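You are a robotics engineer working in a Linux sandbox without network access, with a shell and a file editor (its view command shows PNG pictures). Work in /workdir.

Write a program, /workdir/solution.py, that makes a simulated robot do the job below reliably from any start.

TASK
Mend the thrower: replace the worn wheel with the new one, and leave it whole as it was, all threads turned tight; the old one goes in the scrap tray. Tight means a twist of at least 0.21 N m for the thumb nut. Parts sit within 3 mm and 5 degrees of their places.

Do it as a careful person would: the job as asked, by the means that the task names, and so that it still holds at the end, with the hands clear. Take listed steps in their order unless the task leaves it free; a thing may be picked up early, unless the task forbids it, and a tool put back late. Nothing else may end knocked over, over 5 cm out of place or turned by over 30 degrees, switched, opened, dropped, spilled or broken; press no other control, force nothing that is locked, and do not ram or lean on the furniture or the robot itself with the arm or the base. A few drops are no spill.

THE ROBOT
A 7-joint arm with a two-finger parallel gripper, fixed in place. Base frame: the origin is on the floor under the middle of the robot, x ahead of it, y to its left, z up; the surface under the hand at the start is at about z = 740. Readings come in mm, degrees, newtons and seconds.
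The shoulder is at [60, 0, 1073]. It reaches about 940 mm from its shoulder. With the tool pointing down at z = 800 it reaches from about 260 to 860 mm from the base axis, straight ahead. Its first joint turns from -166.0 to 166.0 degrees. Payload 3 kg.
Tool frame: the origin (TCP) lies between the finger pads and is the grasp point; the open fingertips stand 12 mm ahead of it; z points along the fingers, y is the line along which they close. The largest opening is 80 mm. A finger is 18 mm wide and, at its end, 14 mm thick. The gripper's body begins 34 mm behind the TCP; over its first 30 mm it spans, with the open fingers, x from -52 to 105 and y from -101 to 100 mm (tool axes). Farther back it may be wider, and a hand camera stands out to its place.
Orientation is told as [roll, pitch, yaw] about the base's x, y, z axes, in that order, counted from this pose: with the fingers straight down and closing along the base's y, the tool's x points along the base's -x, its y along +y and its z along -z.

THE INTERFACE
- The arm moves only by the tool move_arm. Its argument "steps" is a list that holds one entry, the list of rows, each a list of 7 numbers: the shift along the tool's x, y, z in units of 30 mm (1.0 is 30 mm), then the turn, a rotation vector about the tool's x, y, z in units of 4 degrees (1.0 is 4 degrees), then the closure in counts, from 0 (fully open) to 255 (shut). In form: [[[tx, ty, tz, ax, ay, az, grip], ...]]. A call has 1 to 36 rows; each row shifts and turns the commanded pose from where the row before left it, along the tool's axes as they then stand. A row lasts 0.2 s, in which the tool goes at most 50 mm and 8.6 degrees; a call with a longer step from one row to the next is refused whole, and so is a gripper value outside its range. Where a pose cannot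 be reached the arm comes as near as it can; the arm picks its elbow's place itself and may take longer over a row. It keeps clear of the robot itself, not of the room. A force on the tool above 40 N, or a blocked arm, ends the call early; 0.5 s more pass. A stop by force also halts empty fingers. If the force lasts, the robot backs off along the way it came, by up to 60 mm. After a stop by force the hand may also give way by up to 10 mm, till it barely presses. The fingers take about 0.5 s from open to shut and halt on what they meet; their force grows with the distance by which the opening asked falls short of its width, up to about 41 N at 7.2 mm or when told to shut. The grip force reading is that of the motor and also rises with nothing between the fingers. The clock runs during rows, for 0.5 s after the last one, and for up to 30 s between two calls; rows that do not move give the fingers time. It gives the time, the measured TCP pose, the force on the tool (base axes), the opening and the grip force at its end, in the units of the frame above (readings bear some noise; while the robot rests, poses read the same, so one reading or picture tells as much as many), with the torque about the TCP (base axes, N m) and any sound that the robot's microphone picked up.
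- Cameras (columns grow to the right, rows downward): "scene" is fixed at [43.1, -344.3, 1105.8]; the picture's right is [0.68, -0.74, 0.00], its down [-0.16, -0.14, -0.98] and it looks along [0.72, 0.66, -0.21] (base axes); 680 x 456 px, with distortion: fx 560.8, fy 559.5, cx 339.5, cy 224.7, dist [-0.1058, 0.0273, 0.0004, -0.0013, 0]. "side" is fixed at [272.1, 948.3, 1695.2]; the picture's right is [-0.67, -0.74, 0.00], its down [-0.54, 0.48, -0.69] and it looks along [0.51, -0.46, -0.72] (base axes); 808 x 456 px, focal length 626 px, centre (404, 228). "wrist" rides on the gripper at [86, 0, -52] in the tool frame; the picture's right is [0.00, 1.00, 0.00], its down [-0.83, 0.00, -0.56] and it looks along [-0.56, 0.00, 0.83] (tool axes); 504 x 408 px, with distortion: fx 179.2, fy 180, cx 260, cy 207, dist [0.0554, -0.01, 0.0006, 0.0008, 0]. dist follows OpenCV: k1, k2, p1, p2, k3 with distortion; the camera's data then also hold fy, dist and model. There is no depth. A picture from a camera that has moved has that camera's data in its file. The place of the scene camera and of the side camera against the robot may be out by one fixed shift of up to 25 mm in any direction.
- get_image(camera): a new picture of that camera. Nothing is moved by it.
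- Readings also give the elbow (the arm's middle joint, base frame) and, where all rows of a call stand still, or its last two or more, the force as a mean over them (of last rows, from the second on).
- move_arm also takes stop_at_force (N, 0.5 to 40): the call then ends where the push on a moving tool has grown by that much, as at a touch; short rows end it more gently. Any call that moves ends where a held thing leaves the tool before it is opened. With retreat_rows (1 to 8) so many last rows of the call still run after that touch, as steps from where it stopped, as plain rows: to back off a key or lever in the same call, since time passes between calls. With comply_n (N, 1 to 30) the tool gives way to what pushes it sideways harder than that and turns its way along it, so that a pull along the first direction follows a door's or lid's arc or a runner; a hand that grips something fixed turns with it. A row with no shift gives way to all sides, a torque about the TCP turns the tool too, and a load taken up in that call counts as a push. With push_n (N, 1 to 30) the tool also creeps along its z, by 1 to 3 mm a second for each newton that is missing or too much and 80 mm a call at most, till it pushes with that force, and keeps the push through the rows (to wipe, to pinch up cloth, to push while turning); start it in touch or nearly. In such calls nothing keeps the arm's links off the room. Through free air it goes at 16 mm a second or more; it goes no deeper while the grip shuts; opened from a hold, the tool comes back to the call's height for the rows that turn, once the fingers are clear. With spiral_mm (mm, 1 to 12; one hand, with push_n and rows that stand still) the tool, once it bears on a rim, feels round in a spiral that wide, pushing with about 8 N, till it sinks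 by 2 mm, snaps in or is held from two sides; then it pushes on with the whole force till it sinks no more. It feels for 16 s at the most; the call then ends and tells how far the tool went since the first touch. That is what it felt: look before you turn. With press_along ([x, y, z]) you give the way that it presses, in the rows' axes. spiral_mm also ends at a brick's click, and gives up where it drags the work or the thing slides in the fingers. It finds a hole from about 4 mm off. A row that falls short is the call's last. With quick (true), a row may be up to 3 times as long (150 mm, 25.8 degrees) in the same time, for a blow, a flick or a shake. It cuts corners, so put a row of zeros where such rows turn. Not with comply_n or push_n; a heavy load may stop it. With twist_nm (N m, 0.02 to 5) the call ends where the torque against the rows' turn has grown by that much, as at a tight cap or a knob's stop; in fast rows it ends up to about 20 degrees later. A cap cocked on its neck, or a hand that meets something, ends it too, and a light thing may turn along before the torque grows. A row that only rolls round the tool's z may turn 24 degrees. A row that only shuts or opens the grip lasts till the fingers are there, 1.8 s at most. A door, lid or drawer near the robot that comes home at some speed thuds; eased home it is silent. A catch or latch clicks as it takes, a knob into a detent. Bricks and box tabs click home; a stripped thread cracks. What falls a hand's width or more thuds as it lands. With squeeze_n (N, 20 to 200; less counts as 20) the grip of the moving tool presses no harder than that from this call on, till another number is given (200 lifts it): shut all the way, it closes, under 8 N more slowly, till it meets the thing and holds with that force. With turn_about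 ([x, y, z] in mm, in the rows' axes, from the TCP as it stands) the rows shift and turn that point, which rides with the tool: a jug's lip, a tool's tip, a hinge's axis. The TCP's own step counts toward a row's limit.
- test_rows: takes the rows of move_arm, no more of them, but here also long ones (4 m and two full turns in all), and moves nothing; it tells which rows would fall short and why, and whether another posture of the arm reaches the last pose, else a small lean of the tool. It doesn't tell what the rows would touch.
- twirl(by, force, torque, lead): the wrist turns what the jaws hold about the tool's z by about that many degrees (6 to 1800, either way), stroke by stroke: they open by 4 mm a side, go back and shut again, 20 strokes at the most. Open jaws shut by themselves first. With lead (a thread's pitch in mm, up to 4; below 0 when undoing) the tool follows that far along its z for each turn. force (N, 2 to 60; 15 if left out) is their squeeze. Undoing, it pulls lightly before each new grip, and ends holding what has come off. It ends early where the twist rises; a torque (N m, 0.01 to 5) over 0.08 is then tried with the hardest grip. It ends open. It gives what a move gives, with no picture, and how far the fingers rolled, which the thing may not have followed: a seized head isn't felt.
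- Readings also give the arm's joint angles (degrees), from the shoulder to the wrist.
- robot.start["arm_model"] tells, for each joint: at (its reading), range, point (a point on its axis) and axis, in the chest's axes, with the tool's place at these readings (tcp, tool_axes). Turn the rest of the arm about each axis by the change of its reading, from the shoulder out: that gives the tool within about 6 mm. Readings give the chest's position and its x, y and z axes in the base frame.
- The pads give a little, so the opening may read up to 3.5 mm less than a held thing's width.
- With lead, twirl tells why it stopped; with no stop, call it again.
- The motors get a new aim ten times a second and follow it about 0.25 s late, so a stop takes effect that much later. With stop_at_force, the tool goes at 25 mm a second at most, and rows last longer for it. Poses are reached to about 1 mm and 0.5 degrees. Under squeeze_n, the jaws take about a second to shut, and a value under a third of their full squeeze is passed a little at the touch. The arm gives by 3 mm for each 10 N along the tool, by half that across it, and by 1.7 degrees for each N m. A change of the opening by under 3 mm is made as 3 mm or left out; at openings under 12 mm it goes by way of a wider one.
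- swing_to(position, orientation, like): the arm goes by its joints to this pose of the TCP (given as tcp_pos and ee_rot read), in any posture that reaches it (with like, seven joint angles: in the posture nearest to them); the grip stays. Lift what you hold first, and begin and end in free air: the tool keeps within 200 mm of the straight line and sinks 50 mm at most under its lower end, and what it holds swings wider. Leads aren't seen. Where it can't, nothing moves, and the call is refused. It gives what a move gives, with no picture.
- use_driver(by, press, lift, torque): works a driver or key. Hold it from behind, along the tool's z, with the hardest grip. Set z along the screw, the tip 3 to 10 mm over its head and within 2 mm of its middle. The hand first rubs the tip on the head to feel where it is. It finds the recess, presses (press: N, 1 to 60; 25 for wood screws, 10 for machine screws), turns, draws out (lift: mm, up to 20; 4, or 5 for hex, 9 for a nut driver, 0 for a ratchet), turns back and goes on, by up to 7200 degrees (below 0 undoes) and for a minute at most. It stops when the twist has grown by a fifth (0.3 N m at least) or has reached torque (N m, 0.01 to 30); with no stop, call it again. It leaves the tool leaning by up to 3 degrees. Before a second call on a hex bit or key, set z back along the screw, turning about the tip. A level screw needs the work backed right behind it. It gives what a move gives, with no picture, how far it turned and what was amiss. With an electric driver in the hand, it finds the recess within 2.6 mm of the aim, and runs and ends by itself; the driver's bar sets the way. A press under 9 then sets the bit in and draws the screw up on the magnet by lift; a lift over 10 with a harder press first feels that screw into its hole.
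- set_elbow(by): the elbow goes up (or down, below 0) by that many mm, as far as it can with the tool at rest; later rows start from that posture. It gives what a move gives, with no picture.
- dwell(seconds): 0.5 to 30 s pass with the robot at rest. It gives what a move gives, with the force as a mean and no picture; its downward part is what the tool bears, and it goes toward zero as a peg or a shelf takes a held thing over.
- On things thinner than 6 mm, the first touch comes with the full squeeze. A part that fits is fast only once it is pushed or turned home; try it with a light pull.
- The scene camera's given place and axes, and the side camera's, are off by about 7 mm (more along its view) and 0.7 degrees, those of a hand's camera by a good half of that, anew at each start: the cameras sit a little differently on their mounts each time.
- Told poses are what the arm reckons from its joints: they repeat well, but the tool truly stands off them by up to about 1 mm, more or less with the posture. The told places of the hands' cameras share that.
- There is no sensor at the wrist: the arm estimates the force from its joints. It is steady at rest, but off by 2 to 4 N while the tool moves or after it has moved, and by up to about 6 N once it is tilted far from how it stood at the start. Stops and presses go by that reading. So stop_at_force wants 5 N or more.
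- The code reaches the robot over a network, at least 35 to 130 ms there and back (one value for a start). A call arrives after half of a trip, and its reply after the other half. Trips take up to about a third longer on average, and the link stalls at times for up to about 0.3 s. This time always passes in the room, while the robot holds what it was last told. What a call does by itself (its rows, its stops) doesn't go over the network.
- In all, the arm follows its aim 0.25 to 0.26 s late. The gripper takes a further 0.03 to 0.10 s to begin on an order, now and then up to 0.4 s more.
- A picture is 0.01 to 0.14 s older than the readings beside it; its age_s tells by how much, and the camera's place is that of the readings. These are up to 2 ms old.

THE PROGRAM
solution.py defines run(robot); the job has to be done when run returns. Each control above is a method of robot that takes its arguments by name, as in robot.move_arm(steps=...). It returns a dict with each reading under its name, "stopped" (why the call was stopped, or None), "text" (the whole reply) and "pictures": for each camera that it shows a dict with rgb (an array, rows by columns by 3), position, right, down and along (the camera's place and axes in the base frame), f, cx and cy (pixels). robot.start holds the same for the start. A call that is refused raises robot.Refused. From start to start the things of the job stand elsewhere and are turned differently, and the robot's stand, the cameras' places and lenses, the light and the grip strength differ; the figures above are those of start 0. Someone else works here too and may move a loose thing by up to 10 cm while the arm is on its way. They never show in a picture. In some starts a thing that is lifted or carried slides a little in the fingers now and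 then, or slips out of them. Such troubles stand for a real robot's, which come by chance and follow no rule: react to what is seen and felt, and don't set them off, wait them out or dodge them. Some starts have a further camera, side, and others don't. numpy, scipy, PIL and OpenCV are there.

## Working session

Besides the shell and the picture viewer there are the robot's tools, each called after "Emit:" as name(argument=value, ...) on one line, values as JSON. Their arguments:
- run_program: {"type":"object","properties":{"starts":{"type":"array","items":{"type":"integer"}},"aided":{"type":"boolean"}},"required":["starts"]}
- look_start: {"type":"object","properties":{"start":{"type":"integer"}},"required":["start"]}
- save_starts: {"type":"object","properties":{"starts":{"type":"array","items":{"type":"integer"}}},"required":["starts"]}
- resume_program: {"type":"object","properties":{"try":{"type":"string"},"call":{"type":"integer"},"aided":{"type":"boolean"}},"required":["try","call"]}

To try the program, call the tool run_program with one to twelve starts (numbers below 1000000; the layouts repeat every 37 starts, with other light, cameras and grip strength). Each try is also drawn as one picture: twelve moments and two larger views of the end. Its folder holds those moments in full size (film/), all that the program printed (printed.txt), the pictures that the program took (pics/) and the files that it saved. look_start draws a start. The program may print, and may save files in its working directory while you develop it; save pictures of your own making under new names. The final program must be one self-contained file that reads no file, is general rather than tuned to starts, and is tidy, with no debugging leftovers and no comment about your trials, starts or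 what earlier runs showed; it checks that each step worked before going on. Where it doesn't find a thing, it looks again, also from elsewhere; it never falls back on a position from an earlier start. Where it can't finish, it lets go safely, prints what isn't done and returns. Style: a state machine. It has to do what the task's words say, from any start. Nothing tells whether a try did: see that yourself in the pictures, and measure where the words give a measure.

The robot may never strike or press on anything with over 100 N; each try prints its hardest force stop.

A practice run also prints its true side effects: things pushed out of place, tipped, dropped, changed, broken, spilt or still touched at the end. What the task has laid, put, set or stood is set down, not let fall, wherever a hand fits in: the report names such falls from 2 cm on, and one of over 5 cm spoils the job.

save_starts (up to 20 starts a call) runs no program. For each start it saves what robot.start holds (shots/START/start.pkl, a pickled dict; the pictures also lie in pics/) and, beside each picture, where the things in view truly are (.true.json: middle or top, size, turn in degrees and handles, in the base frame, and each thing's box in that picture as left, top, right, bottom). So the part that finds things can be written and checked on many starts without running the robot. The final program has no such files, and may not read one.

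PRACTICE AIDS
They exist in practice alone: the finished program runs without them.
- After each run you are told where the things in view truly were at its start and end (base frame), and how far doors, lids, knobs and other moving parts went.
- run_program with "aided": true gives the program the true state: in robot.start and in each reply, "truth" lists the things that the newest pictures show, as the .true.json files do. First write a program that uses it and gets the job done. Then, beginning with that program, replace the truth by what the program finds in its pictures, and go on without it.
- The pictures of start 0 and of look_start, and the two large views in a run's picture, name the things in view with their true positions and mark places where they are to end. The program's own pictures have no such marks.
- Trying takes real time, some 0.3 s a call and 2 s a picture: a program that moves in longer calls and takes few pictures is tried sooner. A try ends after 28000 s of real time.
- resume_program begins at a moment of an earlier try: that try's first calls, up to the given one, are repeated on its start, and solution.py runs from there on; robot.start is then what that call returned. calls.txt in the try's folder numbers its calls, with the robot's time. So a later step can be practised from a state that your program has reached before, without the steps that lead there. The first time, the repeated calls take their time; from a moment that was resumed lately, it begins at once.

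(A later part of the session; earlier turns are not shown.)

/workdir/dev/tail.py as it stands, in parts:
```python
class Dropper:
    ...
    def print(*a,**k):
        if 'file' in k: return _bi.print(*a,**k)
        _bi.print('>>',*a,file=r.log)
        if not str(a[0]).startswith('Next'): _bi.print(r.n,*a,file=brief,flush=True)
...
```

View /tmp/b.png

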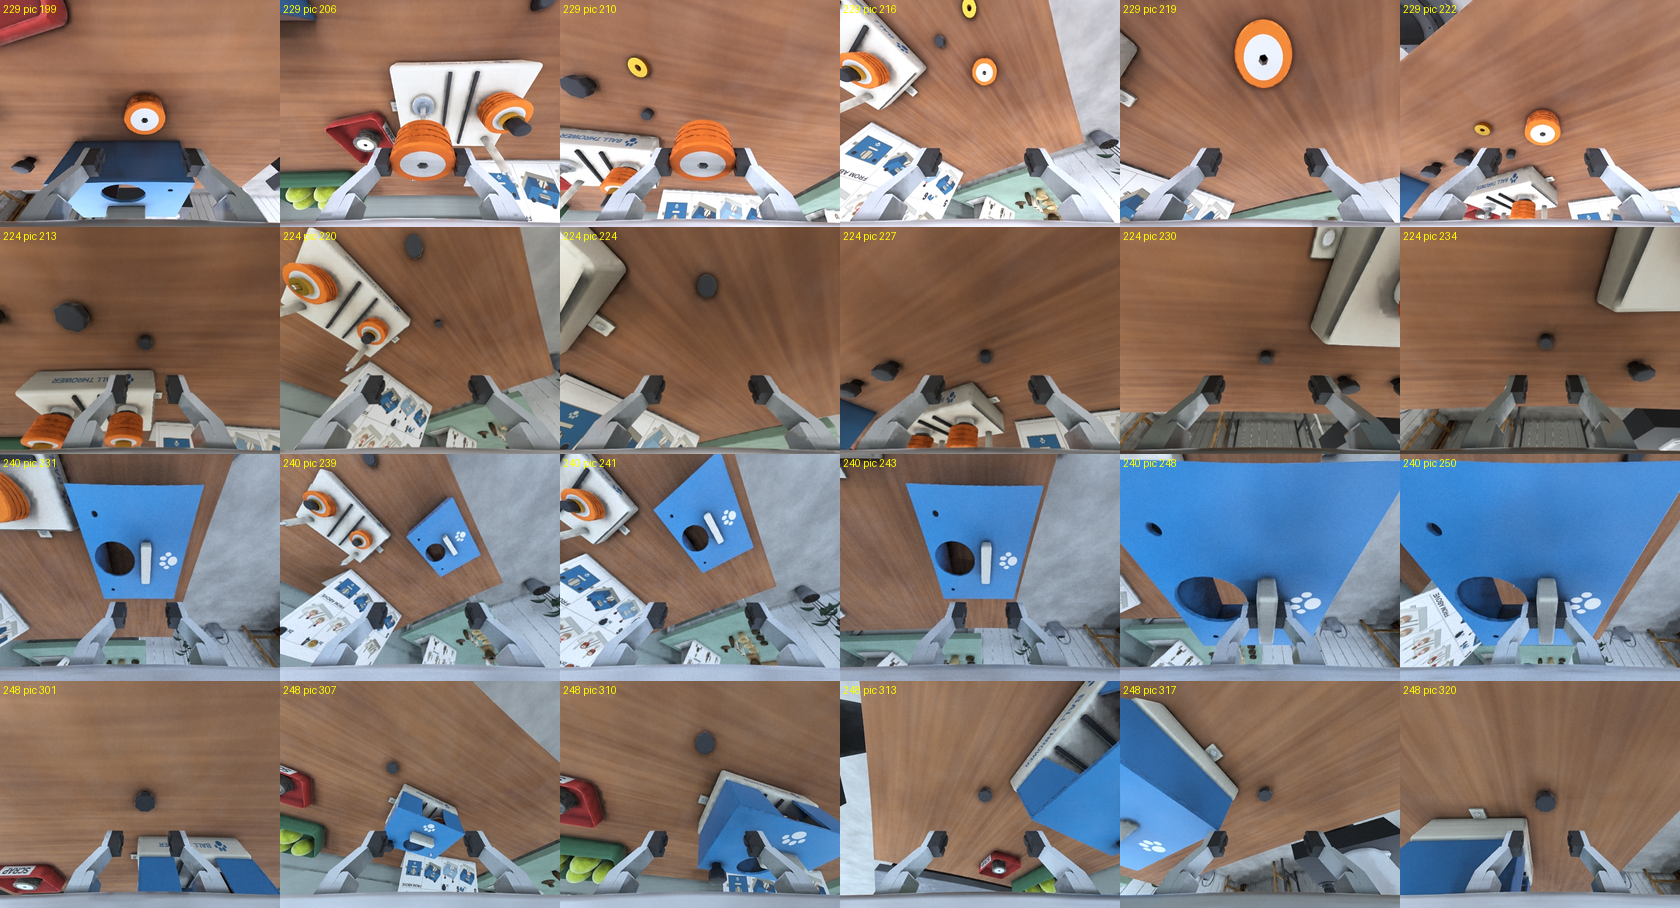

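```bash
cd /workdir/runs/038_start229; python - <<'E'
import glob
calls=[l.split() for l in open('calls.txt')]
imgs=[c for c in calls if c[3]=='get_image']
pics=sorted(int(f.split('/')[-1].split('_')[0]) for f in glob.glob('pics/*_wrist.png'))[1:]
m={int(c[0]):p for c,p in zip(imgs,pics)}
print(len(imgs),len(pics))
lo=[k for k,v in m.items() if v==199][0]; hi=[k for k,v in m.items() if v==219][0]
prev=None
for c in calls[lo-1:hi]:
    t=float(c[1]); print(c[0],c[3],round(t-prev,1) if prev else '',m.get(int(c[0]),'')); prev=t
E
cd /workdir; python - <<'E'
import ast,re
src=open('solution.py').read(); t=ast.parse(src)
names=[n.name for n in ast.walk(t) if isinstance(n,(ast.FunctionDef,ast.ClassDef))]
names+=[x.id for n in t.body if isinstance(n,ast.Assign) for tg in n.targets for x in ast.walk(tg) if isinstance(x,ast.Name)]
names+=[a.asname or a.name for n in t.body if isinstance(n,(ast.Import,ast.ImportFrom)) for a in n.names]
print('used once only:',[n for n in names if len(re.findall(r'\b'+n+r'\b',src))<2])
print('longest line',max(map(len,src.splitlines())))
print(re.findall(r'.*(?:truth|pickle|open\(|imwrite|\.save|debug|trial).*',src))
E
```

```text
48 48
162 get_image  199
163 move_arm 0.9 
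164 move_arm 3.3 
165 move_arm 1.5 
166 move_arm 1.4 
167 move_arm 6.4 
168 move_arm 1.4 
169 get_image 0.0 206
170 move_arm 4.2 
171 move_arm 2.6 
172 get_image 0.1 210
173 move_arm 3.8 
174 move_arm 0.6 
175 move_arm 1.1 
176 move_arm 2.6 
177 move_arm 2.0 
178 get_image 0.0 216
179 move_arm 1.7 
180 move_arm 3.4 
181 get_image 0.1 219
used once only: ['survey', 'undo_nuts', 'lift_hood', 'gather_nuts', 'choose_wheel', 'pull_cap', 'take_spacer', 'scrap_wheel', 'fit_wheel', 'fit_spacer', 'fit_cap', 'fit_nuts', 'inspect']
longest line 120
[]
```

Emit:
run_program(starts=[262,263,264,265,266,267,268,269,270,271,272,273])

```text
start 262: the program ran to its end; ended at 1030 s after 370 calls; force stops 0; side effects: none; picture: runs/039_start262/film.png
truly, at the start (base frame, mm): new wheel middle [776.0, 351.0, 754.0], turned -10.0 degrees; blue hood middle [625.0, 500.0, 831.0], turned -90.0 degrees; thumb nut middle [681.0, 572.0, 867.0], turned -90.0 degrees; thumb nut middle [681.0, 428.0, 867.0], turned -90.0 degrees; worn wheel middle [600.0, 443.0, 809.0], turned -90.0 degrees; thrower scrap top [644.0, 287.0, 744.0], turned -89.0 degrees
truly, at the end (base frame, mm): new wheel middle [600.0, 443.0, 809.0], turned -94.0 degrees; blue hood middle [626.0, 500.0, 831.0], turned -90.0 degrees; thumb nut middle [681.0, 572.0, 867.0], turned -96.0 degrees; thumb nut middle [681.0, 428.0, 867.0], turned 66.0 degrees; worn wheel middle [645.0, 287.0, 758.0], turned -90.0 degrees; thrower scrap top [644.0, 287.0, 744.0], turned -89.0 degrees; scrap tray middle [644.0, 287.0, 755.0], turned -89.0 degrees
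Next: find the thrower, the new wheel and the scrap tray.
The new wheel is upright on the table, with room round it, tilted by 0 degrees.
Next: undo the thumb nuts.
Next: lift the hood off.
Next: have the thumb nuts at hand.
Next: tell which wheel is worn.
Next: pull the shaft cap off.
Next: take the spacer off.
Next: put the worn wheel in the scrap tray.
Next: fit the new wheel.
Next: put the spacer back.
Next: press the shaft cap on.
Next: put the hood back.
Next: turn the thumb nuts tight.
A thumb nut is tight at 0.63 N m.
A thumb nut is tight at 0.62 N m.
Next: check the finished work.
The thrower is mended.

start 263: the program ran to its end; ended at 1036 s after 372 calls; force stops 0; side effects: none; picture: runs/039_start263/film.png
truly, at the start (base frame, mm): drive wheel middle [600.0, 557.0, 809.0], turned -90.0 degrees; new wheel middle [666.0, 284.0, 754.0], turned 83.0 degrees; blue hood middle [625.0, 500.0, 831.0], turned -90.0 degrees; thumb nut middle [681.0, 572.0, 867.0], turned -90.0 degrees; thumb nut middle [681.0, 428.0, 867.0], turned -90.0 degrees; worn wheel middle [600.0, 443.0, 809.0], turned -90.0 degrees; thrower scrap top [715.0, 80.0, 744.0], turned -90.0 degrees
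truly, at the end (base frame, mm): new wheel middle [600.0, 443.0, 809.0], turned 29.0 degrees; blue hood middle [625.0, 501.0, 831.0], turned -90.0 degrees; thumb nut middle [681.0, 572.0, 867.0], turned -62.0 degrees; thumb nut middle [681.0, 428.0, 867.0], turned -109.0 degrees; worn wheel middle [717.0, 81.0, 758.0], turned -90.0 degrees; thrower scrap top [716.0, 80.0, 744.0], turned -90.0 degrees; ball thrower leaflet middle [936.0, 814.0, 873.0], turned -106.0 degrees
Next: find the thrower, the new wheel and the scrap tray.
The new wheel is upright on the table, with room round it, tilted by 0 degrees.
Next: undo the thumb nuts.
Next: lift the hood off.
Next: have the thumb nuts at hand.
Next: tell which wheel is worn.
Next: pull the shaft cap off.
Next: take the spacer off.
Next: put the worn wheel in the scrap tray.
Next: fit the new wheel.
Next: put the spacer back.
Next: press the shaft cap on.
Next: put the hood back.
Next: turn the thumb nuts tight.
Another look is needed: the hand does not hold the thumb nut.
The thumb nut is upright on the table, with room round it, tilted by 0 degrees.
A thumb nut is tight at 0.39 N m.
A thumb nut is tight at 0.35 N m.
Next: check the finished work.
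The thrower is mended.

start 264: the program ran to its end; ended at 731 s after 301 calls; force stops 0; side effects: none; picture: runs/039_start264/film.png
truly, at the start (base frame, mm): new wheel middle [730.0, 200.0, 754.0], turned 67.0 degrees; blue hood middle [625.0, 400.0, 831.0], turned -90.0 degrees; thumb nut middle [681.0, 472.0, 867.0], turned -90.0 degrees; thumb nut middle [681.0, 328.0, 867.0], turned -90.0 degrees; worn wheel middle [600.0, 343.0, 809.0], turned -90.0 degrees; thrower scrap top [715.0, -20.0, 744.0], turned -90.0 degrees
truly, at the end (base frame, mm): new wheel middle [600.0, 343.0, 809.0], turned 90.0 degrees; blue hood middle [625.0, 401.0, 831.0], turned -90.0 degrees; thumb nut middle [681.0, 472.0, 867.0], turned -91.0 degrees; thumb nut middle [681.0, 328.0, 867.0], turned 59.0 degrees; worn wheel middle [714.0, -19.0, 758.0], turned -91.0 degrees; thrower scrap top [716.0, -20.0, 744.0], turned -90.0 degrees; ball thrower leaflet middle [878.0, 678.0, 873.0], turned -81.0 degrees
Next: find the thrower, the new wheel and the scrap tray.
The new wheel is upright on the table, with room round it, tilted by 0 degrees.
Next: undo the thumb nuts.
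Next: lift the hood off.
Next: have the thumb nuts at hand.
Next: tell which wheel is worn.
Next: pull the shaft cap off.
Next: take the spacer off.
Next: put the worn wheel in the scrap tray.
Next: fit the new wheel.
Next: put the spacer back.
Next: press the shaft cap on.
Next: put the hood back.
Next: turn the thumb nuts tight.
A thumb nut is tight at 0.40 N m.
A thumb nut is tight at 0.42 N m.
Next: check the finished work.
The thrower is mended.

start 265: the program ran to its end; ended at 1101 s after 399 calls; force stops 0; side effects: none; picture: runs/039_start265/film.png
truly, at the start (base frame, mm): drive wheel middle [700.0, 457.0, 809.0], turned -90.0 degrees; new wheel middle [783.0, 194.0, 754.0], turned 90.0 degrees; blue hood middle [725.0, 400.0, 831.0], turned -90.0 degrees; thumb nut middle [781.0, 472.0, 867.0], turned -90.0 degrees; thumb nut middle [781.0, 328.0, 867.0], turned -90.0 degrees; thrower scrap top [657.0, 150.0, 744.0], turned -80.0 degrees
truly, at the end (base frame, mm): new wheel middle [700.0, 342.0, 809.0], turned 89.0 degrees; blue hood middle [726.0, 400.0, 831.0], turned -90.0 degrees; thumb nut middle [781.0, 472.0, 867.0], turned -98.0 degrees; thumb nut middle [781.0, 328.0, 867.0], turned 76.0 degrees; worn wheel middle [657.0, 150.0, 758.0], turned -90.0 degrees; thrower scrap top [658.0, 150.0, 744.0], turned -80.0 degrees; scrap tray middle [658.0, 150.0, 755.0], turned -80.0 degrees
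Next: find the thrower, the new wheel and the scrap tray.
The new wheel is upright on the table, with room round it, tilted by 0 degrees.
Next: undo the thumb nuts.
Next: lift the hood off.
Next: have the thumb nuts at hand.
Next: tell which wheel is worn.
Next: pull the shaft cap off.
Next: take the spacer off.
Next: put the worn wheel in the scrap tray.
Next: fit the new wheel.
Next: put the spacer back.
Next: press the shaft cap on.
Next: put the hood back.
Next: turn the thumb nuts tight.
A thumb nut is tight at 0.43 N m.
A thumb nut is tight at 0.45 N m.
Next: check the finished work.
The thrower is mended.

start 266: the program ran to its end; ended at 1014 s after 360 calls; force stops 0; side effects: none; picture: runs/039_start266/film.png
truly, at the start (base frame, mm): drive wheel middle [650.0, 457.0, 809.0], turned -90.0 degrees; new wheel middle [613.0, 62.0, 754.0], turned -126.0 degrees; brass spacer middle [650.0, 343.0, 827.0], turned -90.0 degrees; blue hood middle [675.0, 400.0, 831.0], turned -90.0 degrees; thumb nut middle [731.0, 472.0, 867.0], turned -90.0 degrees; thumb nut middle [731.0, 328.0, 867.0], turned -90.0 degrees; worn wheel middle [650.0, 343.0, 809.0], turned -90.0 degrees; thrower scrap top [765.0, 202.0, 744.0], turned -167.0 degrees
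truly, at the end (base frame, mm): new wheel middle [650.0, 343.0, 809.0], turned 29.0 degrees; brass spacer middle [650.0, 343.0, 827.0], turned -90.0 degrees; blue hood middle [676.0, 400.0, 831.0], turned -90.0 degrees; thumb nut middle [731.0, 472.0, 867.0], turned -71.0 degrees; thumb nut middle [731.0, 328.0, 867.0], turned 55.0 degrees; worn wheel middle [765.0, 200.0, 758.0], turned -20.0 degrees; thrower scrap top [765.0, 202.0, 744.0], turned -167.0 degrees; scrap tray middle [765.0, 202.0, 755.0], turned -167.0 degrees; ball thrower leaflet middle [963.0, 717.0, 873.0], turned -88.0 degrees
Next: find the thrower, the new wheel and the scrap tray.
The new wheel is upright on the table, with room round it, tilted by 0 degrees.
Next: undo the thumb nuts.
Next: lift the hood off.
Next: have the thumb nuts at hand.
Next: tell which wheel is worn.
Next: pull the shaft cap off.
Next: take the spacer off.
Next: put the worn wheel in the scrap tray.
Next: fit the new wheel.
Next: put the spacer back.
Next: press the shaft cap on.
Another look is needed: the hand does not hold the shaft cap.
The shaft cap is upright on the table, with room round it, tilted by 0 degrees.
Next: put the hood back.
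Next: turn the thumb nuts tight.
A thumb nut is tight at 0.67 N m.
A thumb nut is tight at 0.49 N m.
Next: check the finished work.
The thrower is mended.

start 267: the program ran to its end; ended at 1163 s after 412 calls; force stops 0; side effects: none; picture: runs/039_start267/film.png
truly, at the start (base frame, mm): drive wheel middle [600.0, 557.0, 809.0], turned -90.0 degrees; new wheel middle [577.0, 279.0, 754.0], turned 95.0 degrees; blue hood middle [625.0, 500.0, 831.0], turned -90.0 degrees; thumb nut middle [681.0, 572.0, 867.0], turned -90.0 degrees; thumb nut middle [681.0, 428.0, 867.0], turned -90.0 degrees; worn wheel middle [600.0, 443.0, 809.0], turned -90.0 degrees; thrower scrap top [715.0, 80.0, 744.0], turned -90.0 degrees
truly, at the end (base frame, mm): new wheel middle [600.0, 443.0, 809.0], turned -91.0 degrees; blue hood middle [626.0, 500.0, 831.0], turned -90.0 degrees; thumb nut middle [681.0, 572.0, 867.0], turned -10.0 degrees; thumb nut middle [681.0, 428.0, 867.0], turned 49.0 degrees; worn wheel middle [714.0, 79.0, 758.0], turned -90.0 degrees; thrower scrap top [715.0, 80.0, 744.0], turned -90.0 degrees
Next: find the thrower, the new wheel and the scrap tray.
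The new wheel is upright on the table, with room round it, tilted by 0 degrees.
Next: undo the thumb nuts.
Next: lift the hood off.
Next: have the thumb nuts at hand.
Next: tell which wheel is worn.
Next: pull the shaft cap off.
Next: take the spacer off.
That did not work: the arm was stopped in row 5: the held thing left the tool.
Next: take the spacer off.
The spacer is upright on the table, with room round it, tilted by 0 degrees.
Next: put the worn wheel in the scrap tray.
Next: fit the new wheel.
That did not work: the arm was stopped in row 13: the held thing left the tool.
Next: fit the new wheel.
The new wheel is upright on the table, with room round it, tilted by 0 degrees.
Next: put the spacer back.
That did not work: the arm was stopped in row 7: the held thing left the tool.
Next: put the spacer back.
The spacer is upright on the table, with room round it, tilted by 0 degrees.
Next: press the shaft cap on.
Next: put the hood back.
Next: turn the thumb nuts tight.
A thumb nut is tight at 0.50 N m.
A thumb nut is tight at 0.52 N m.
Next: check the finished work.
The thrower is mended.

start 268: the program ran to its end; ended at 988 s after 345 calls; force stops 0; side effects: none; picture: runs/039_start268/film.png
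truly, at the start (base frame, mm): drive wheel middle [650.0, 457.0, 809.0], turned -90.0 degrees; new wheel middle [644.0, 95.0, 754.0], turned -5.0 degrees; blue hood middle [675.0, 400.0, 831.0], turned -90.0 degrees; thumb nut middle [731.0, 472.0, 867.0], turned -90.0 degrees; thumb nut middle [731.0, 328.0, 867.0], turned -90.0 degrees; thrower scrap top [765.0, -20.0, 744.0], turned -90.0 degrees
truly, at the end (base frame, mm): new wheel middle [650.0, 343.0, 809.0], turned -151.0 degrees; blue hood middle [676.0, 400.0, 831.0], turned -90.0 degrees; thumb nut middle [731.0, 472.0, 867.0], turned -50.0 degrees; thumb nut middle [731.0, 328.0, 867.0], turned 73.0 degrees; thrower scrap top [766.0, -20.0, 744.0], turned -90.0 degrees; ball thrower leaflet middle [950.0, 701.0, 873.0], turned -111.0 degrees
Next: find the thrower, the new wheel and the scrap tray.
The new wheel is upright on the table, with room round it, tilted by 0 degrees.
Next: undo the thumb nuts.
Next: lift the hood off.
Next: have the thumb nuts at hand.
Next: tell which wheel is worn.
Next: pull the shaft cap off.
Next: take the spacer off.
Next: put the worn wheel in the scrap tray.
Next: fit the new wheel.
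Next: put the spacer back.
Next: press the shaft cap on.
Next: put the hood back.
Next: turn the thumb nuts tight.
A thumb nut is tight at 0.61 N m.
A thumb nut is tight at 0.59 N m.
Next: check the finished work.
The thrower is mended.

start 269: the program ran to its end; ended at 1048 s after 380 calls; force stops 0; side effects: none; picture: runs/039_start269/film.png
truly, at the start (base frame, mm): drive wheel middle [600.0, 557.0, 809.0], turned -90.0 degrees; new wheel middle [486.0, 250.0, 754.0], turned -125.0 degrees; blue hood middle [625.0, 500.0, 831.0], turned -90.0 degrees; thumb nut middle [681.0, 572.0, 867.0], turned -90.0 degrees; thumb nut middle [681.0, 428.0, 867.0], turned -90.0 degrees; thrower scrap top [731.0, 309.0, 744.0], turned 115.0 degrees
truly, at the end (base frame, mm): new wheel middle [600.0, 443.0, 809.0], turned 30.0 degrees; blue hood middle [626.0, 500.0, 831.0], turned -90.0 degrees; thumb nut middle [681.0, 572.0, 867.0], turned -99.0 degrees; thumb nut middle [681.0, 428.0, 867.0], turned 54.0 degrees; worn wheel middle [732.0, 308.0, 758.0], turned -100.0 degrees; thrower scrap top [732.0, 309.0, 744.0], turned 115.0 degrees; scrap tray middle [732.0, 309.0, 755.0], turned 115.0 degrees
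Next: find the thrower, the new wheel and the scrap tray.
The new wheel is upright on the table, with room round it, tilted by 0 degrees.
Next: undo the thumb nuts.
Next: lift the hood off.
Next: have the thumb nuts at hand.
Next: tell which wheel is worn.
Next: pull the shaft cap off.
Next: take the spacer off.
Next: put the worn wheel in the scrap tray.
Next: fit the new wheel.
That did not work: the new wheel has slid in the fingers.
Next: fit the new wheel.
The new wheel is upright on the table, with room round it, tilted by 0 degrees.
Next: put the spacer back.
Next: press the shaft cap on.
Next: put the hood back.
Next: turn the thumb nuts tight.
A thumb nut is tight at 0.34 N m.
A thumb nut is tight at 0.47 N m.
Next: check the finished work.
The thrower is mended.

start 270: the program ran to its end; ended at 804 s after 326 calls; force stops 0; side effects: none; picture: runs/039_start270/film.png
truly, at the start (base frame, mm): drive wheel middle [600.0, 407.0, 809.0], turned -90.0 degrees; new wheel middle [475.0, 62.0, 754.0], turned -134.0 degrees; blue hood middle [625.0, 350.0, 831.0], turned -90.0 degrees; thumb nut middle [681.0, 422.0, 867.0], turned -90.0 degrees; thumb nut middle [681.0, 278.0, 867.0], turned -90.0 degrees; thrower scrap top [694.0, 148.0, 744.0], turned 82.0 degrees
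truly, at the end (base frame, mm): new wheel middle [600.0, 293.0, 809.0], turned 89.0 degrees; blue hood middle [625.0, 350.0, 831.0], turned -90.0 degrees; thumb nut middle [681.0, 422.0, 867.0], turned -93.0 degrees; thumb nut middle [681.0, 278.0, 867.0], turned 65.0 degrees; worn wheel middle [694.0, 148.0, 758.0], turned -100.0 degrees; thrower scrap top [694.0, 148.0, 744.0], turned 82.0 degrees; scrap tray middle [694.0, 148.0, 755.0], turned 82.0 degrees; ball thrower leaflet middle [908.0, 582.0, 873.0], turned -83.0 degrees
Next: find the thrower, the new wheel and the scrap tray.
The new wheel is upright on the table, with room round it, tilted by 0 degrees.
Next: undo the thumb nuts.
Next: lift the hood off.
Next: have the thumb nuts at hand.
Next: tell which wheel is worn.
Next: pull the shaft cap off.
Next: take the spacer off.
Next: put the worn wheel in the scrap tray.
Next: fit the new wheel.
That did not work: the arm was stopped in row 4: the held thing left the tool.
Next: fit the new wheel.
The new wheel is upright on the table, with room round it, tilted by 0 degrees.
Next: put the spacer back.
Next: press the shaft cap on.
Next: put the hood back.
Next: turn the thumb nuts tight.
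A thumb nut is tight at 0.40 N m.
A thumb nut is tight at 0.40 N m.
Next: check the finished work.
The thrower is mended.

start 271: the program ran to its end; ended at 743 s after 302 calls; force stops 0; side effects: none; picture: runs/039_start271/film.png
truly, at the start (base frame, mm): drive wheel middle [600.0, 457.0, 809.0], turned -90.0 degrees; new wheel middle [536.0, 182.0, 754.0], turned -10.0 degrees; blue hood middle [625.0, 400.0, 831.0], turned -90.0 degrees; thumb nut middle [681.0, 472.0, 867.0], turned -90.0 degrees; thumb nut middle [681.0, 328.0, 867.0], turned -90.0 degrees; thrower scrap top [715.0, -20.0, 744.0], turned -90.0 degrees
truly, at the end (base frame, mm): drive wheel middle [600.0, 457.0, 809.0], turned -90.0 degrees; new wheel middle [600.0, 343.0, 809.0], turned -32.0 degrees; blue hood middle [625.0, 400.0, 831.0], turned -90.0 degrees; thumb nut middle [681.0, 472.0, 867.0], turned -77.0 degrees; thumb nut middle [681.0, 328.0, 867.0], turned 72.0 degrees; worn wheel middle [715.0, -20.0, 758.0], turned -90.0 degrees; thrower scrap top [715.0, -20.0, 744.0], turned -90.0 degrees; ball thrower leaflet middle [931.0, 711.0, 873.0], turned -93.0 degrees
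Next: find the thrower, the new wheel and the scrap tray.
The new wheel is upright on the table, with room round it, tilted by 0 degrees.
Next: undo the thumb nuts.
Next: lift the hood off.
Next: have the thumb nuts at hand.
Next: tell which wheel is worn.
Next: pull the shaft cap off.
Next: take the spacer off.
Next: put the worn wheel in the scrap tray.
Next: fit the new wheel.
Next: put the spacer back.
Next: press the shaft cap on.
Next: put the hood back.
Next: turn the thumb nuts tight.
A thumb nut is tight at 0.49 N m.
A thumb nut is tight at 0.44 N m.
Next: check the finished work.
The thrower is mended.

start 272: the program ran to its end; ended at 772 s after 317 calls; force stops 0; side effects: none; picture: runs/039_start272/film.png
truly, at the start (base frame, mm): drive wheel middle [650.0, 357.0, 809.0], turned -90.0 degrees; new wheel middle [570.0, 31.0, 754.0], turned -121.0 degrees; blue hood middle [675.0, 300.0, 831.0], turned -90.0 degrees; thumb nut middle [731.0, 372.0, 867.0], turned -90.0 degrees; thumb nut middle [731.0, 228.0, 867.0], turned -90.0 degrees; thrower scrap top [765.0, -120.0, 744.0], turned -90.0 degrees
truly, at the end (base frame, mm): new wheel middle [650.0, 243.0, 809.0], turned -88.0 degrees; blue hood middle [676.0, 300.0, 831.0], turned -90.0 degrees; thumb nut middle [731.0, 372.0, 867.0], turned -135.0 degrees; thumb nut middle [731.0, 228.0, 867.0], turned 66.0 degrees; worn wheel middle [768.0, -119.0, 758.0], turned -91.0 degrees; thrower scrap top [765.0, -120.0, 744.0], turned -90.0 degrees; ball thrower leaflet middle [1002.0, 562.0, 873.0], turned -87.0 degrees
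Next: find the thrower, the new wheel and the scrap tray.
The new wheel is upright on the table, with room round it, tilted by 0 degrees.
Next: undo the thumb nuts.
Next: lift the hood off.
Next: have the thumb nuts at hand.
Next: tell which wheel is worn.
Next: pull the shaft cap off.
Next: take the spacer off.
Next: put the worn wheel in the scrap tray.
Next: fit the new wheel.
Next: put the spacer back.
Next: press the shaft cap on.
Next: put the hood back.
That did not work: the hand does not hold the hood.
Next: put the hood back.
Next: turn the thumb nuts tight.
A thumb nut is tight at 0.58 N m.
A thumb nut is tight at 0.48 N m.
Next: check the finished work.
The thrower is mended.

start 273: the program ran to its end; ended at 1020 s after 364 calls; force stops 0; side effects: none; picture: runs/039_start273/film.png
truly, at the start (base frame, mm): drive wheel middle [700.0, 407.0, 809.0], turned -90.0 degrees; new wheel middle [694.0, 29.0, 754.0], turned 160.0 degrees; blue hood middle [725.0, 350.0, 831.0], turned -90.0 degrees; thumb nut middle [781.0, 422.0, 867.0], turned -90.0 degrees; thumb nut middle [781.0, 278.0, 867.0], turned -90.0 degrees; thrower scrap top [815.0, -70.0, 744.0], turned -90.0 degrees
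truly, at the end (base frame, mm): new wheel middle [700.0, 293.0, 809.0], turned 30.0 degrees; blue hood middle [726.0, 350.0, 831.0], turned -90.0 degrees; thumb nut middle [781.0, 422.0, 867.0], turned -94.0 degrees; thumb nut middle [781.0, 278.0, 867.0], turned 39.0 degrees; thrower scrap top [816.0, -70.0, 744.0], turned -90.0 degrees
Next: find the thrower, the new wheel and the scrap tray.
The new wheel is upright on the table, with room round it, tilted by 0 degrees.
Next: undo the thumb nuts.
Next: lift the hood off.
Next: have the thumb nuts at hand.
Next: tell which wheel is worn.
Next: pull the shaft cap off.
Next: take the spacer off.
Next: put the worn wheel in the scrap tray.
Next: fit the new wheel.
Next: put the spacer back.
Next: press the shaft cap on.
Another look is needed: the hand does not hold the shaft cap.
The shaft cap is found somewhere else, tilted by 0 degrees.
Next: put the hood back.
Next: turn the thumb nuts tight.
A thumb nut is tight at 0.55 N m.
A thumb nut is tight at 0.53 N m.
Next: check the finished work.
The thrower is mended.
```

```bash
cd /workdir/dev; cmp ../solution.py v5/solution.py && cmp ../solution.py ../runs/039_start273/solution.py && cmp ../solution.py ../runs/038_start224/solution.py && echo "same file in both batches"; python fin.py 039; grep -h "is tight at" ../runs/03[89]_*/printed.txt | awk '{print $7}' | sort -n | sed -n '1p;$p'; grep -h "did not work\|Another look" ../runs/03[89]_*/printed.txt | sed 's/row [0-9]*/row N/' | sort | uniq -c
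```

```text
same file in both batches
../runs/039_start262 [625. 495. 855.] 0
../runs/039_start263 [621. 506. 855.] 0
../runs/039_start264 [625. 404. 855.] 0
../runs/039_start265 [728. 404. 855.] 0
../runs/039_start266 [671. 399. 855.] 0
../runs/039_start267 [623. 503. 855.] 0
../runs/039_start268 [675. 404. 855.] 0
../runs/039_start269 [625. 504. 855.] 0
../runs/039_start270 [620. 347. 855.] 0
../runs/039_start271 [626. 404. 855.] 0
../runs/039_start272 [675. 302. 855.] 4
../runs/039_start273 [728. 348. 855.] 4
0.34
0.69
      3 Another look is needed: the hand does not hold the shaft cap.
      2 Another look is needed: the hand does not hold the thumb nut.
      5 That did not work: the arm was stopped in row N: the held thing left the tool.
      2 That did not work: the hand does not hold the hood.
      2 That did not work: the new wheel has slid in the fingers.
```

View /tmp/a.png

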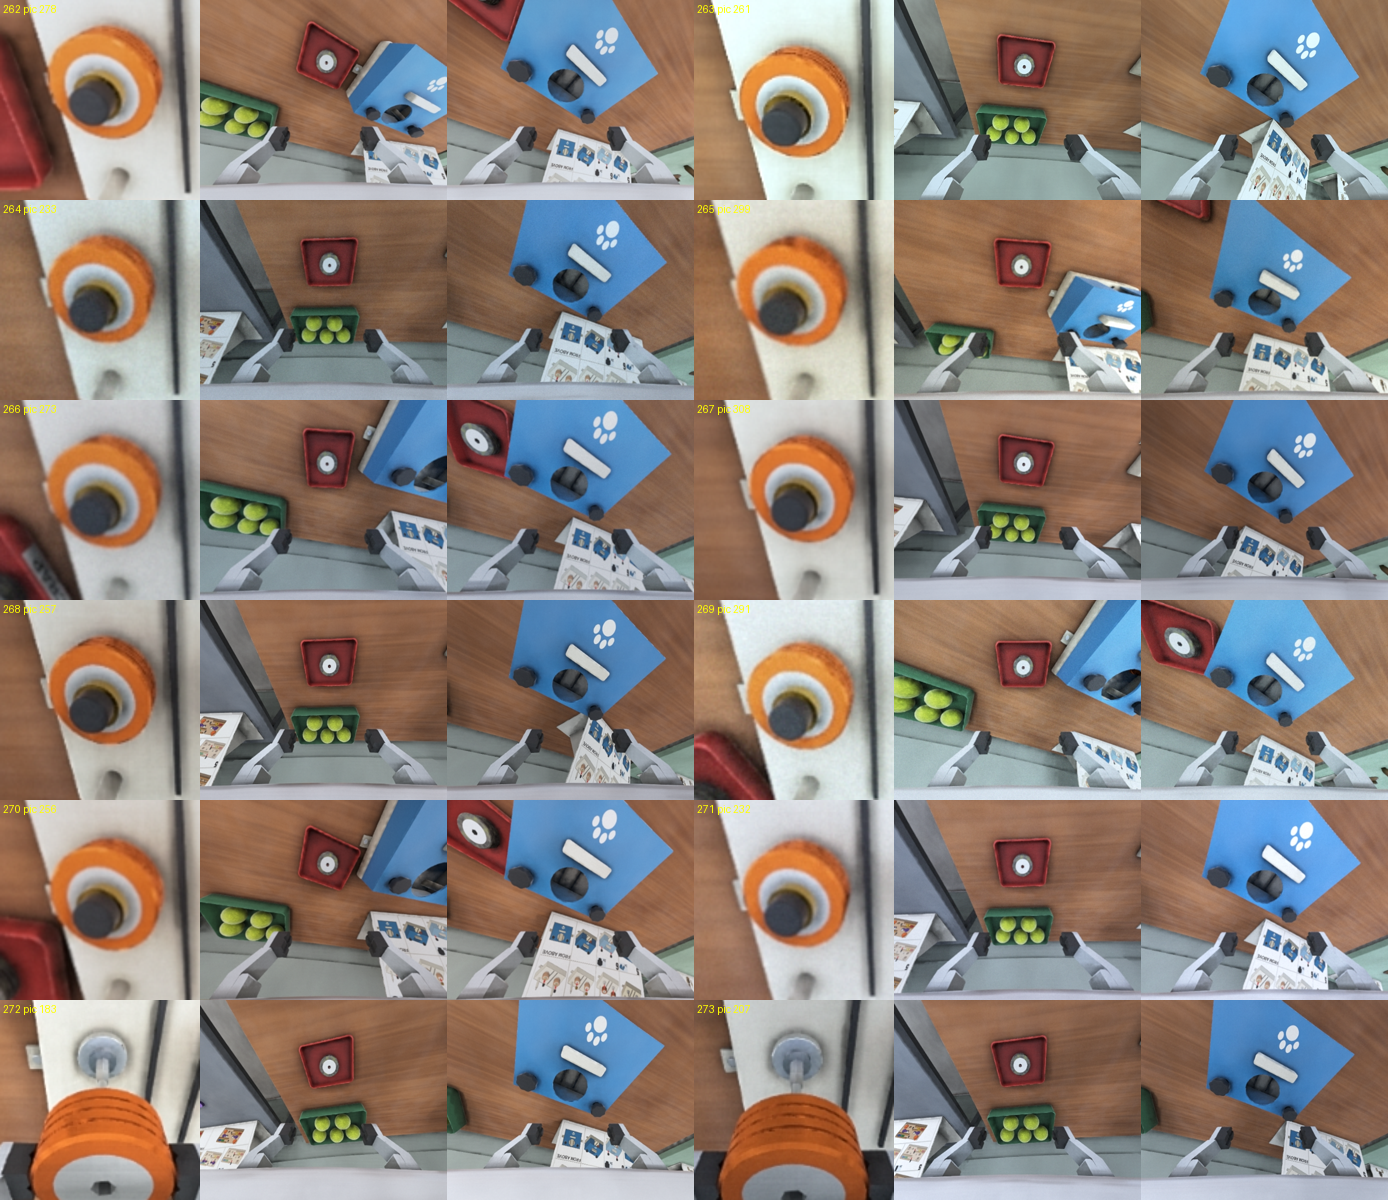

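View /workdir/runs/039_start273/film.png

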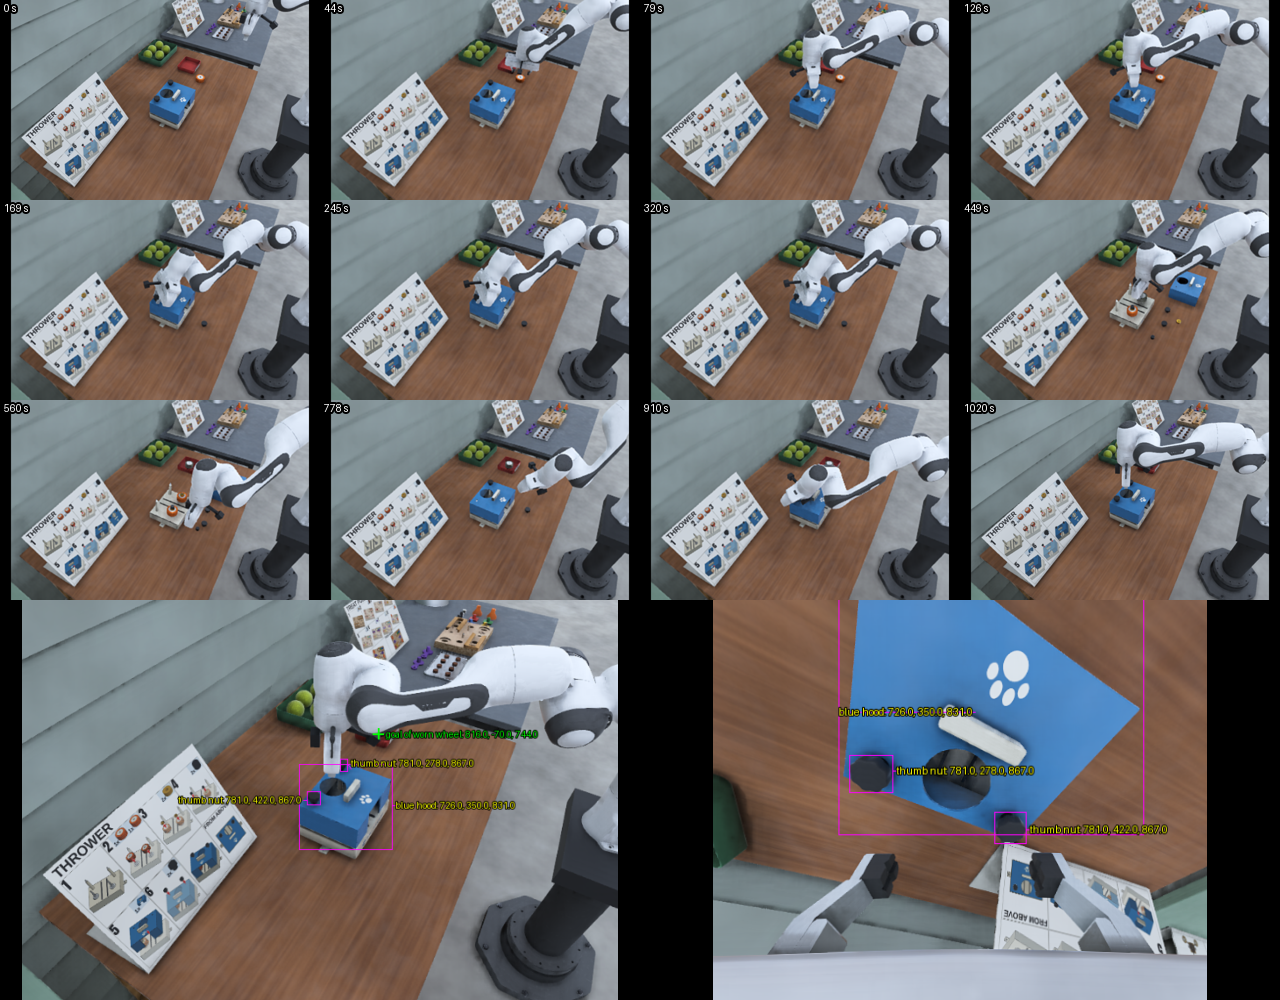

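View /workdir/runs/039_start268/film.png

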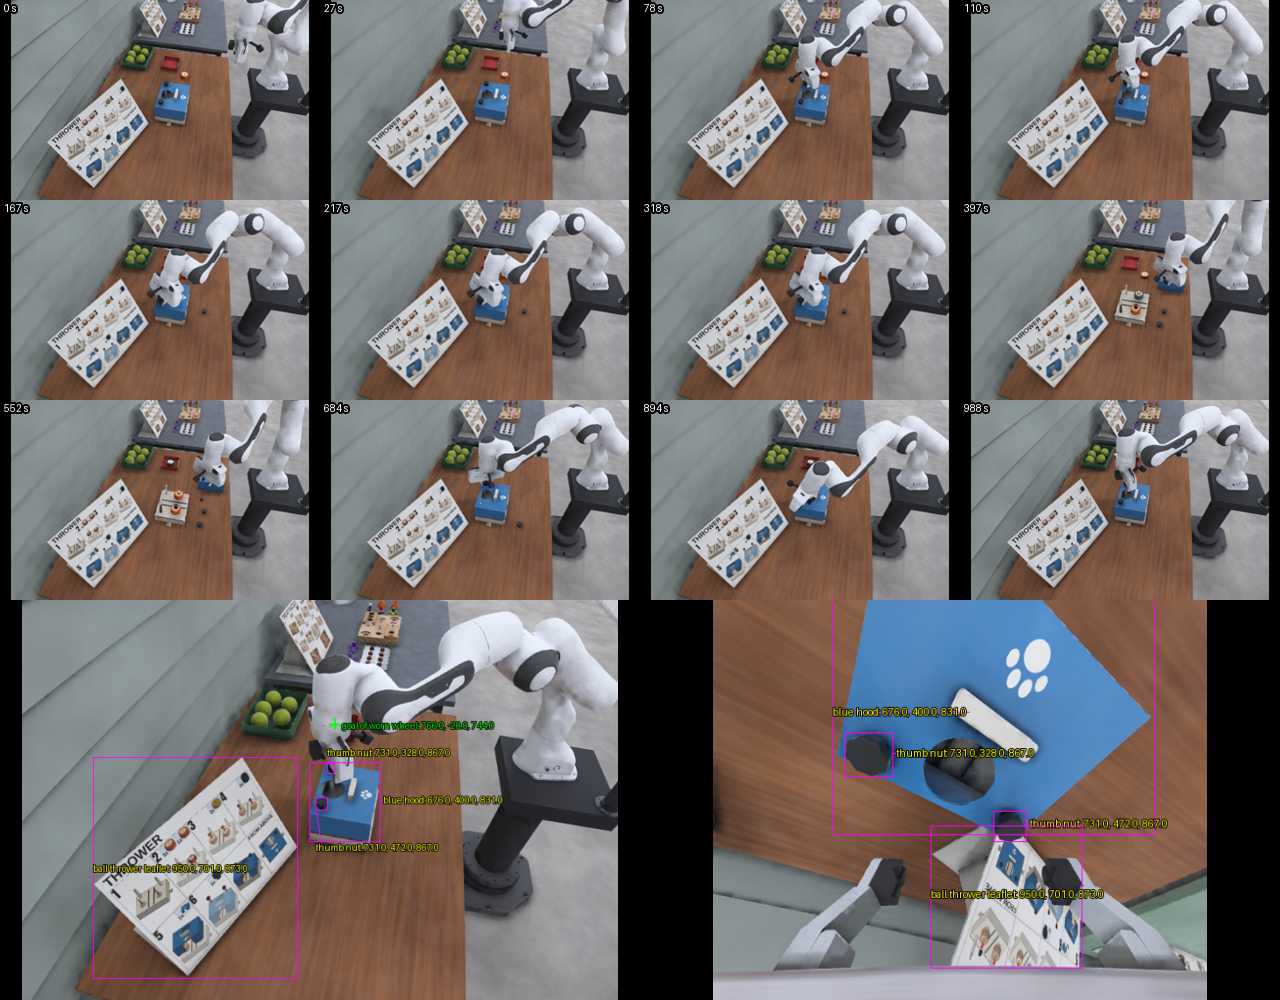

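```bash
cd /workdir/dev; cat > /tmp/m.py <<'E'
import glob
from PIL import Image,ImageDraw
W,H=336,272
rows={}
for s,lo in ((272,193),(273,207)):
    ns=sorted(int(f.split('/')[-1].split('_')[0]) for f in glob.glob(f'/workdir/runs/039_start{s}/pics/*_wrist.png'))
    rows[s]=[n for n in ns if n>lo][:10]; print(s,rows[s])
im=Image.new('RGB',(5*W,4*H))
for r,(s,cs) in enumerate(rows.items()):
    for c,n in enumerate(cs):
        t=Image.open(f'/workdir/runs/039_start{s}/pics/{n:03d}_wrist.png').convert('RGB').resize((W,H),Image.LANCZOS)
        ImageDraw.Draw(t).text((3,3),f'{s} pic {n}',fill=(255,255,0)); im.paste(t,(c%5*W,(2*r+c//5)*H))
im.save('/tmp/b.png')
E
python /tmp/m.py
```

```text
272 [195, 215, 234, 236, 244, 246, 248, 253, 255, 258]
273 [220, 237, 245, 248, 251, 254, 258, 277, 279, 284]
```

View /tmp/b.png

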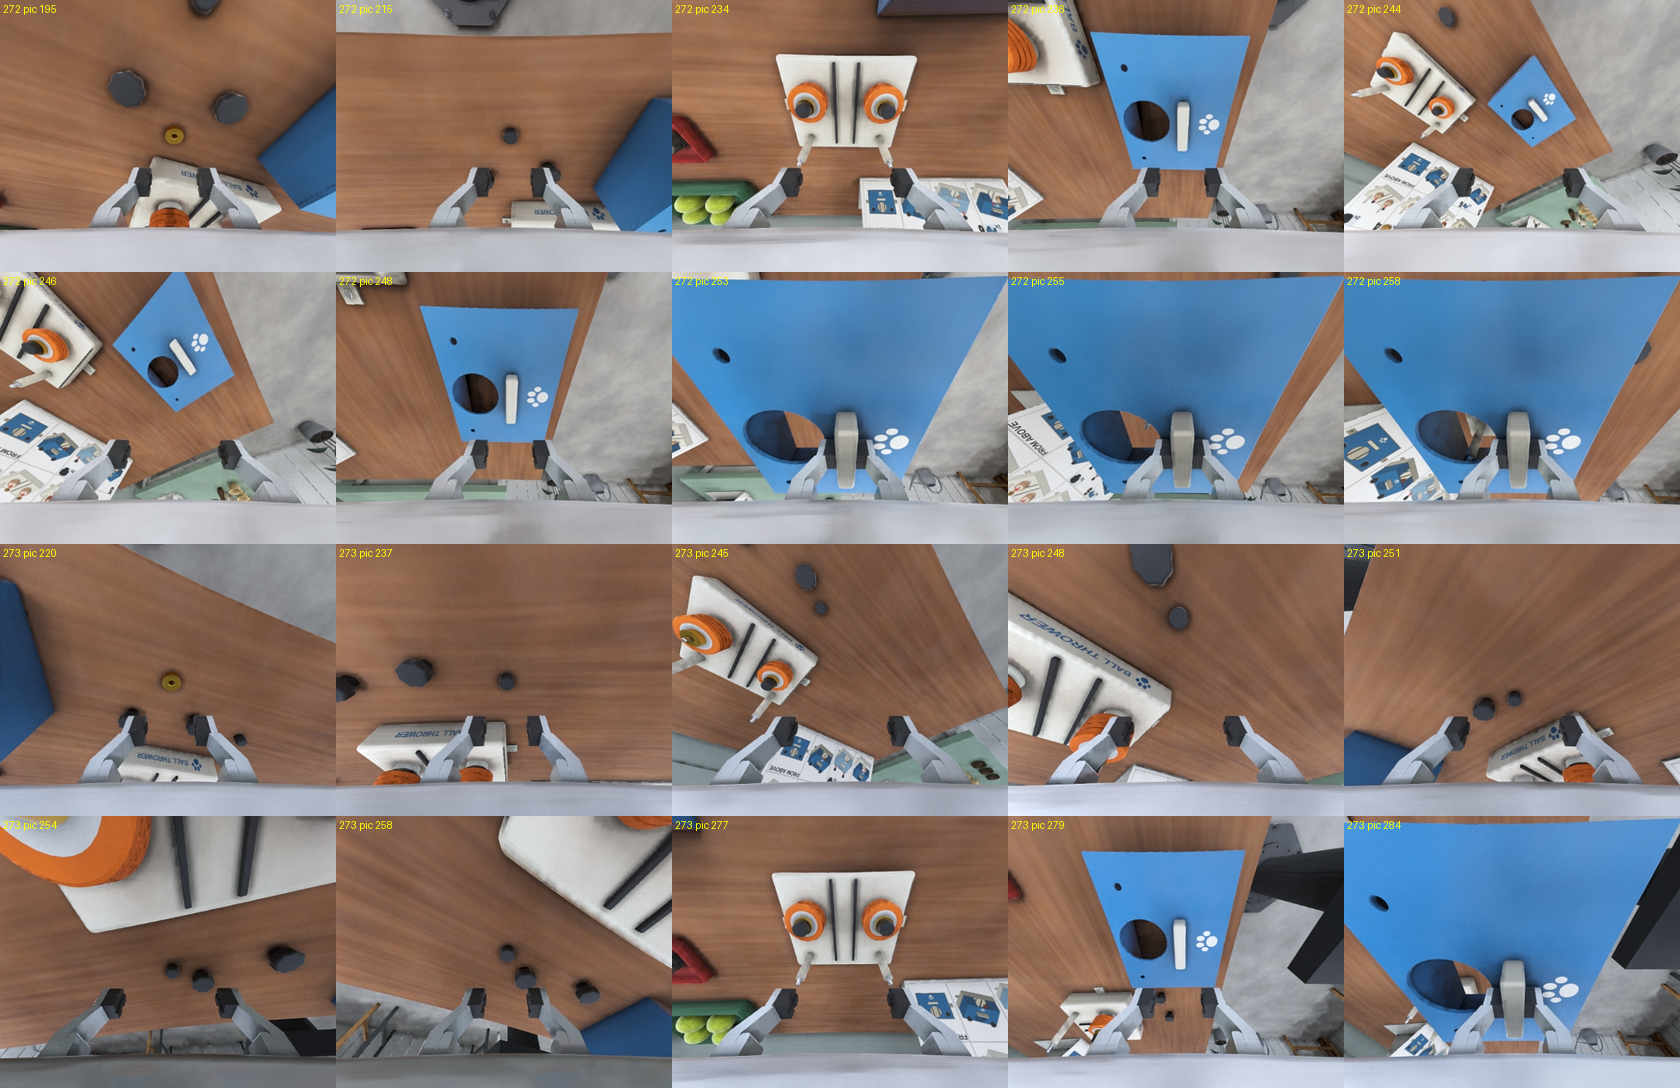

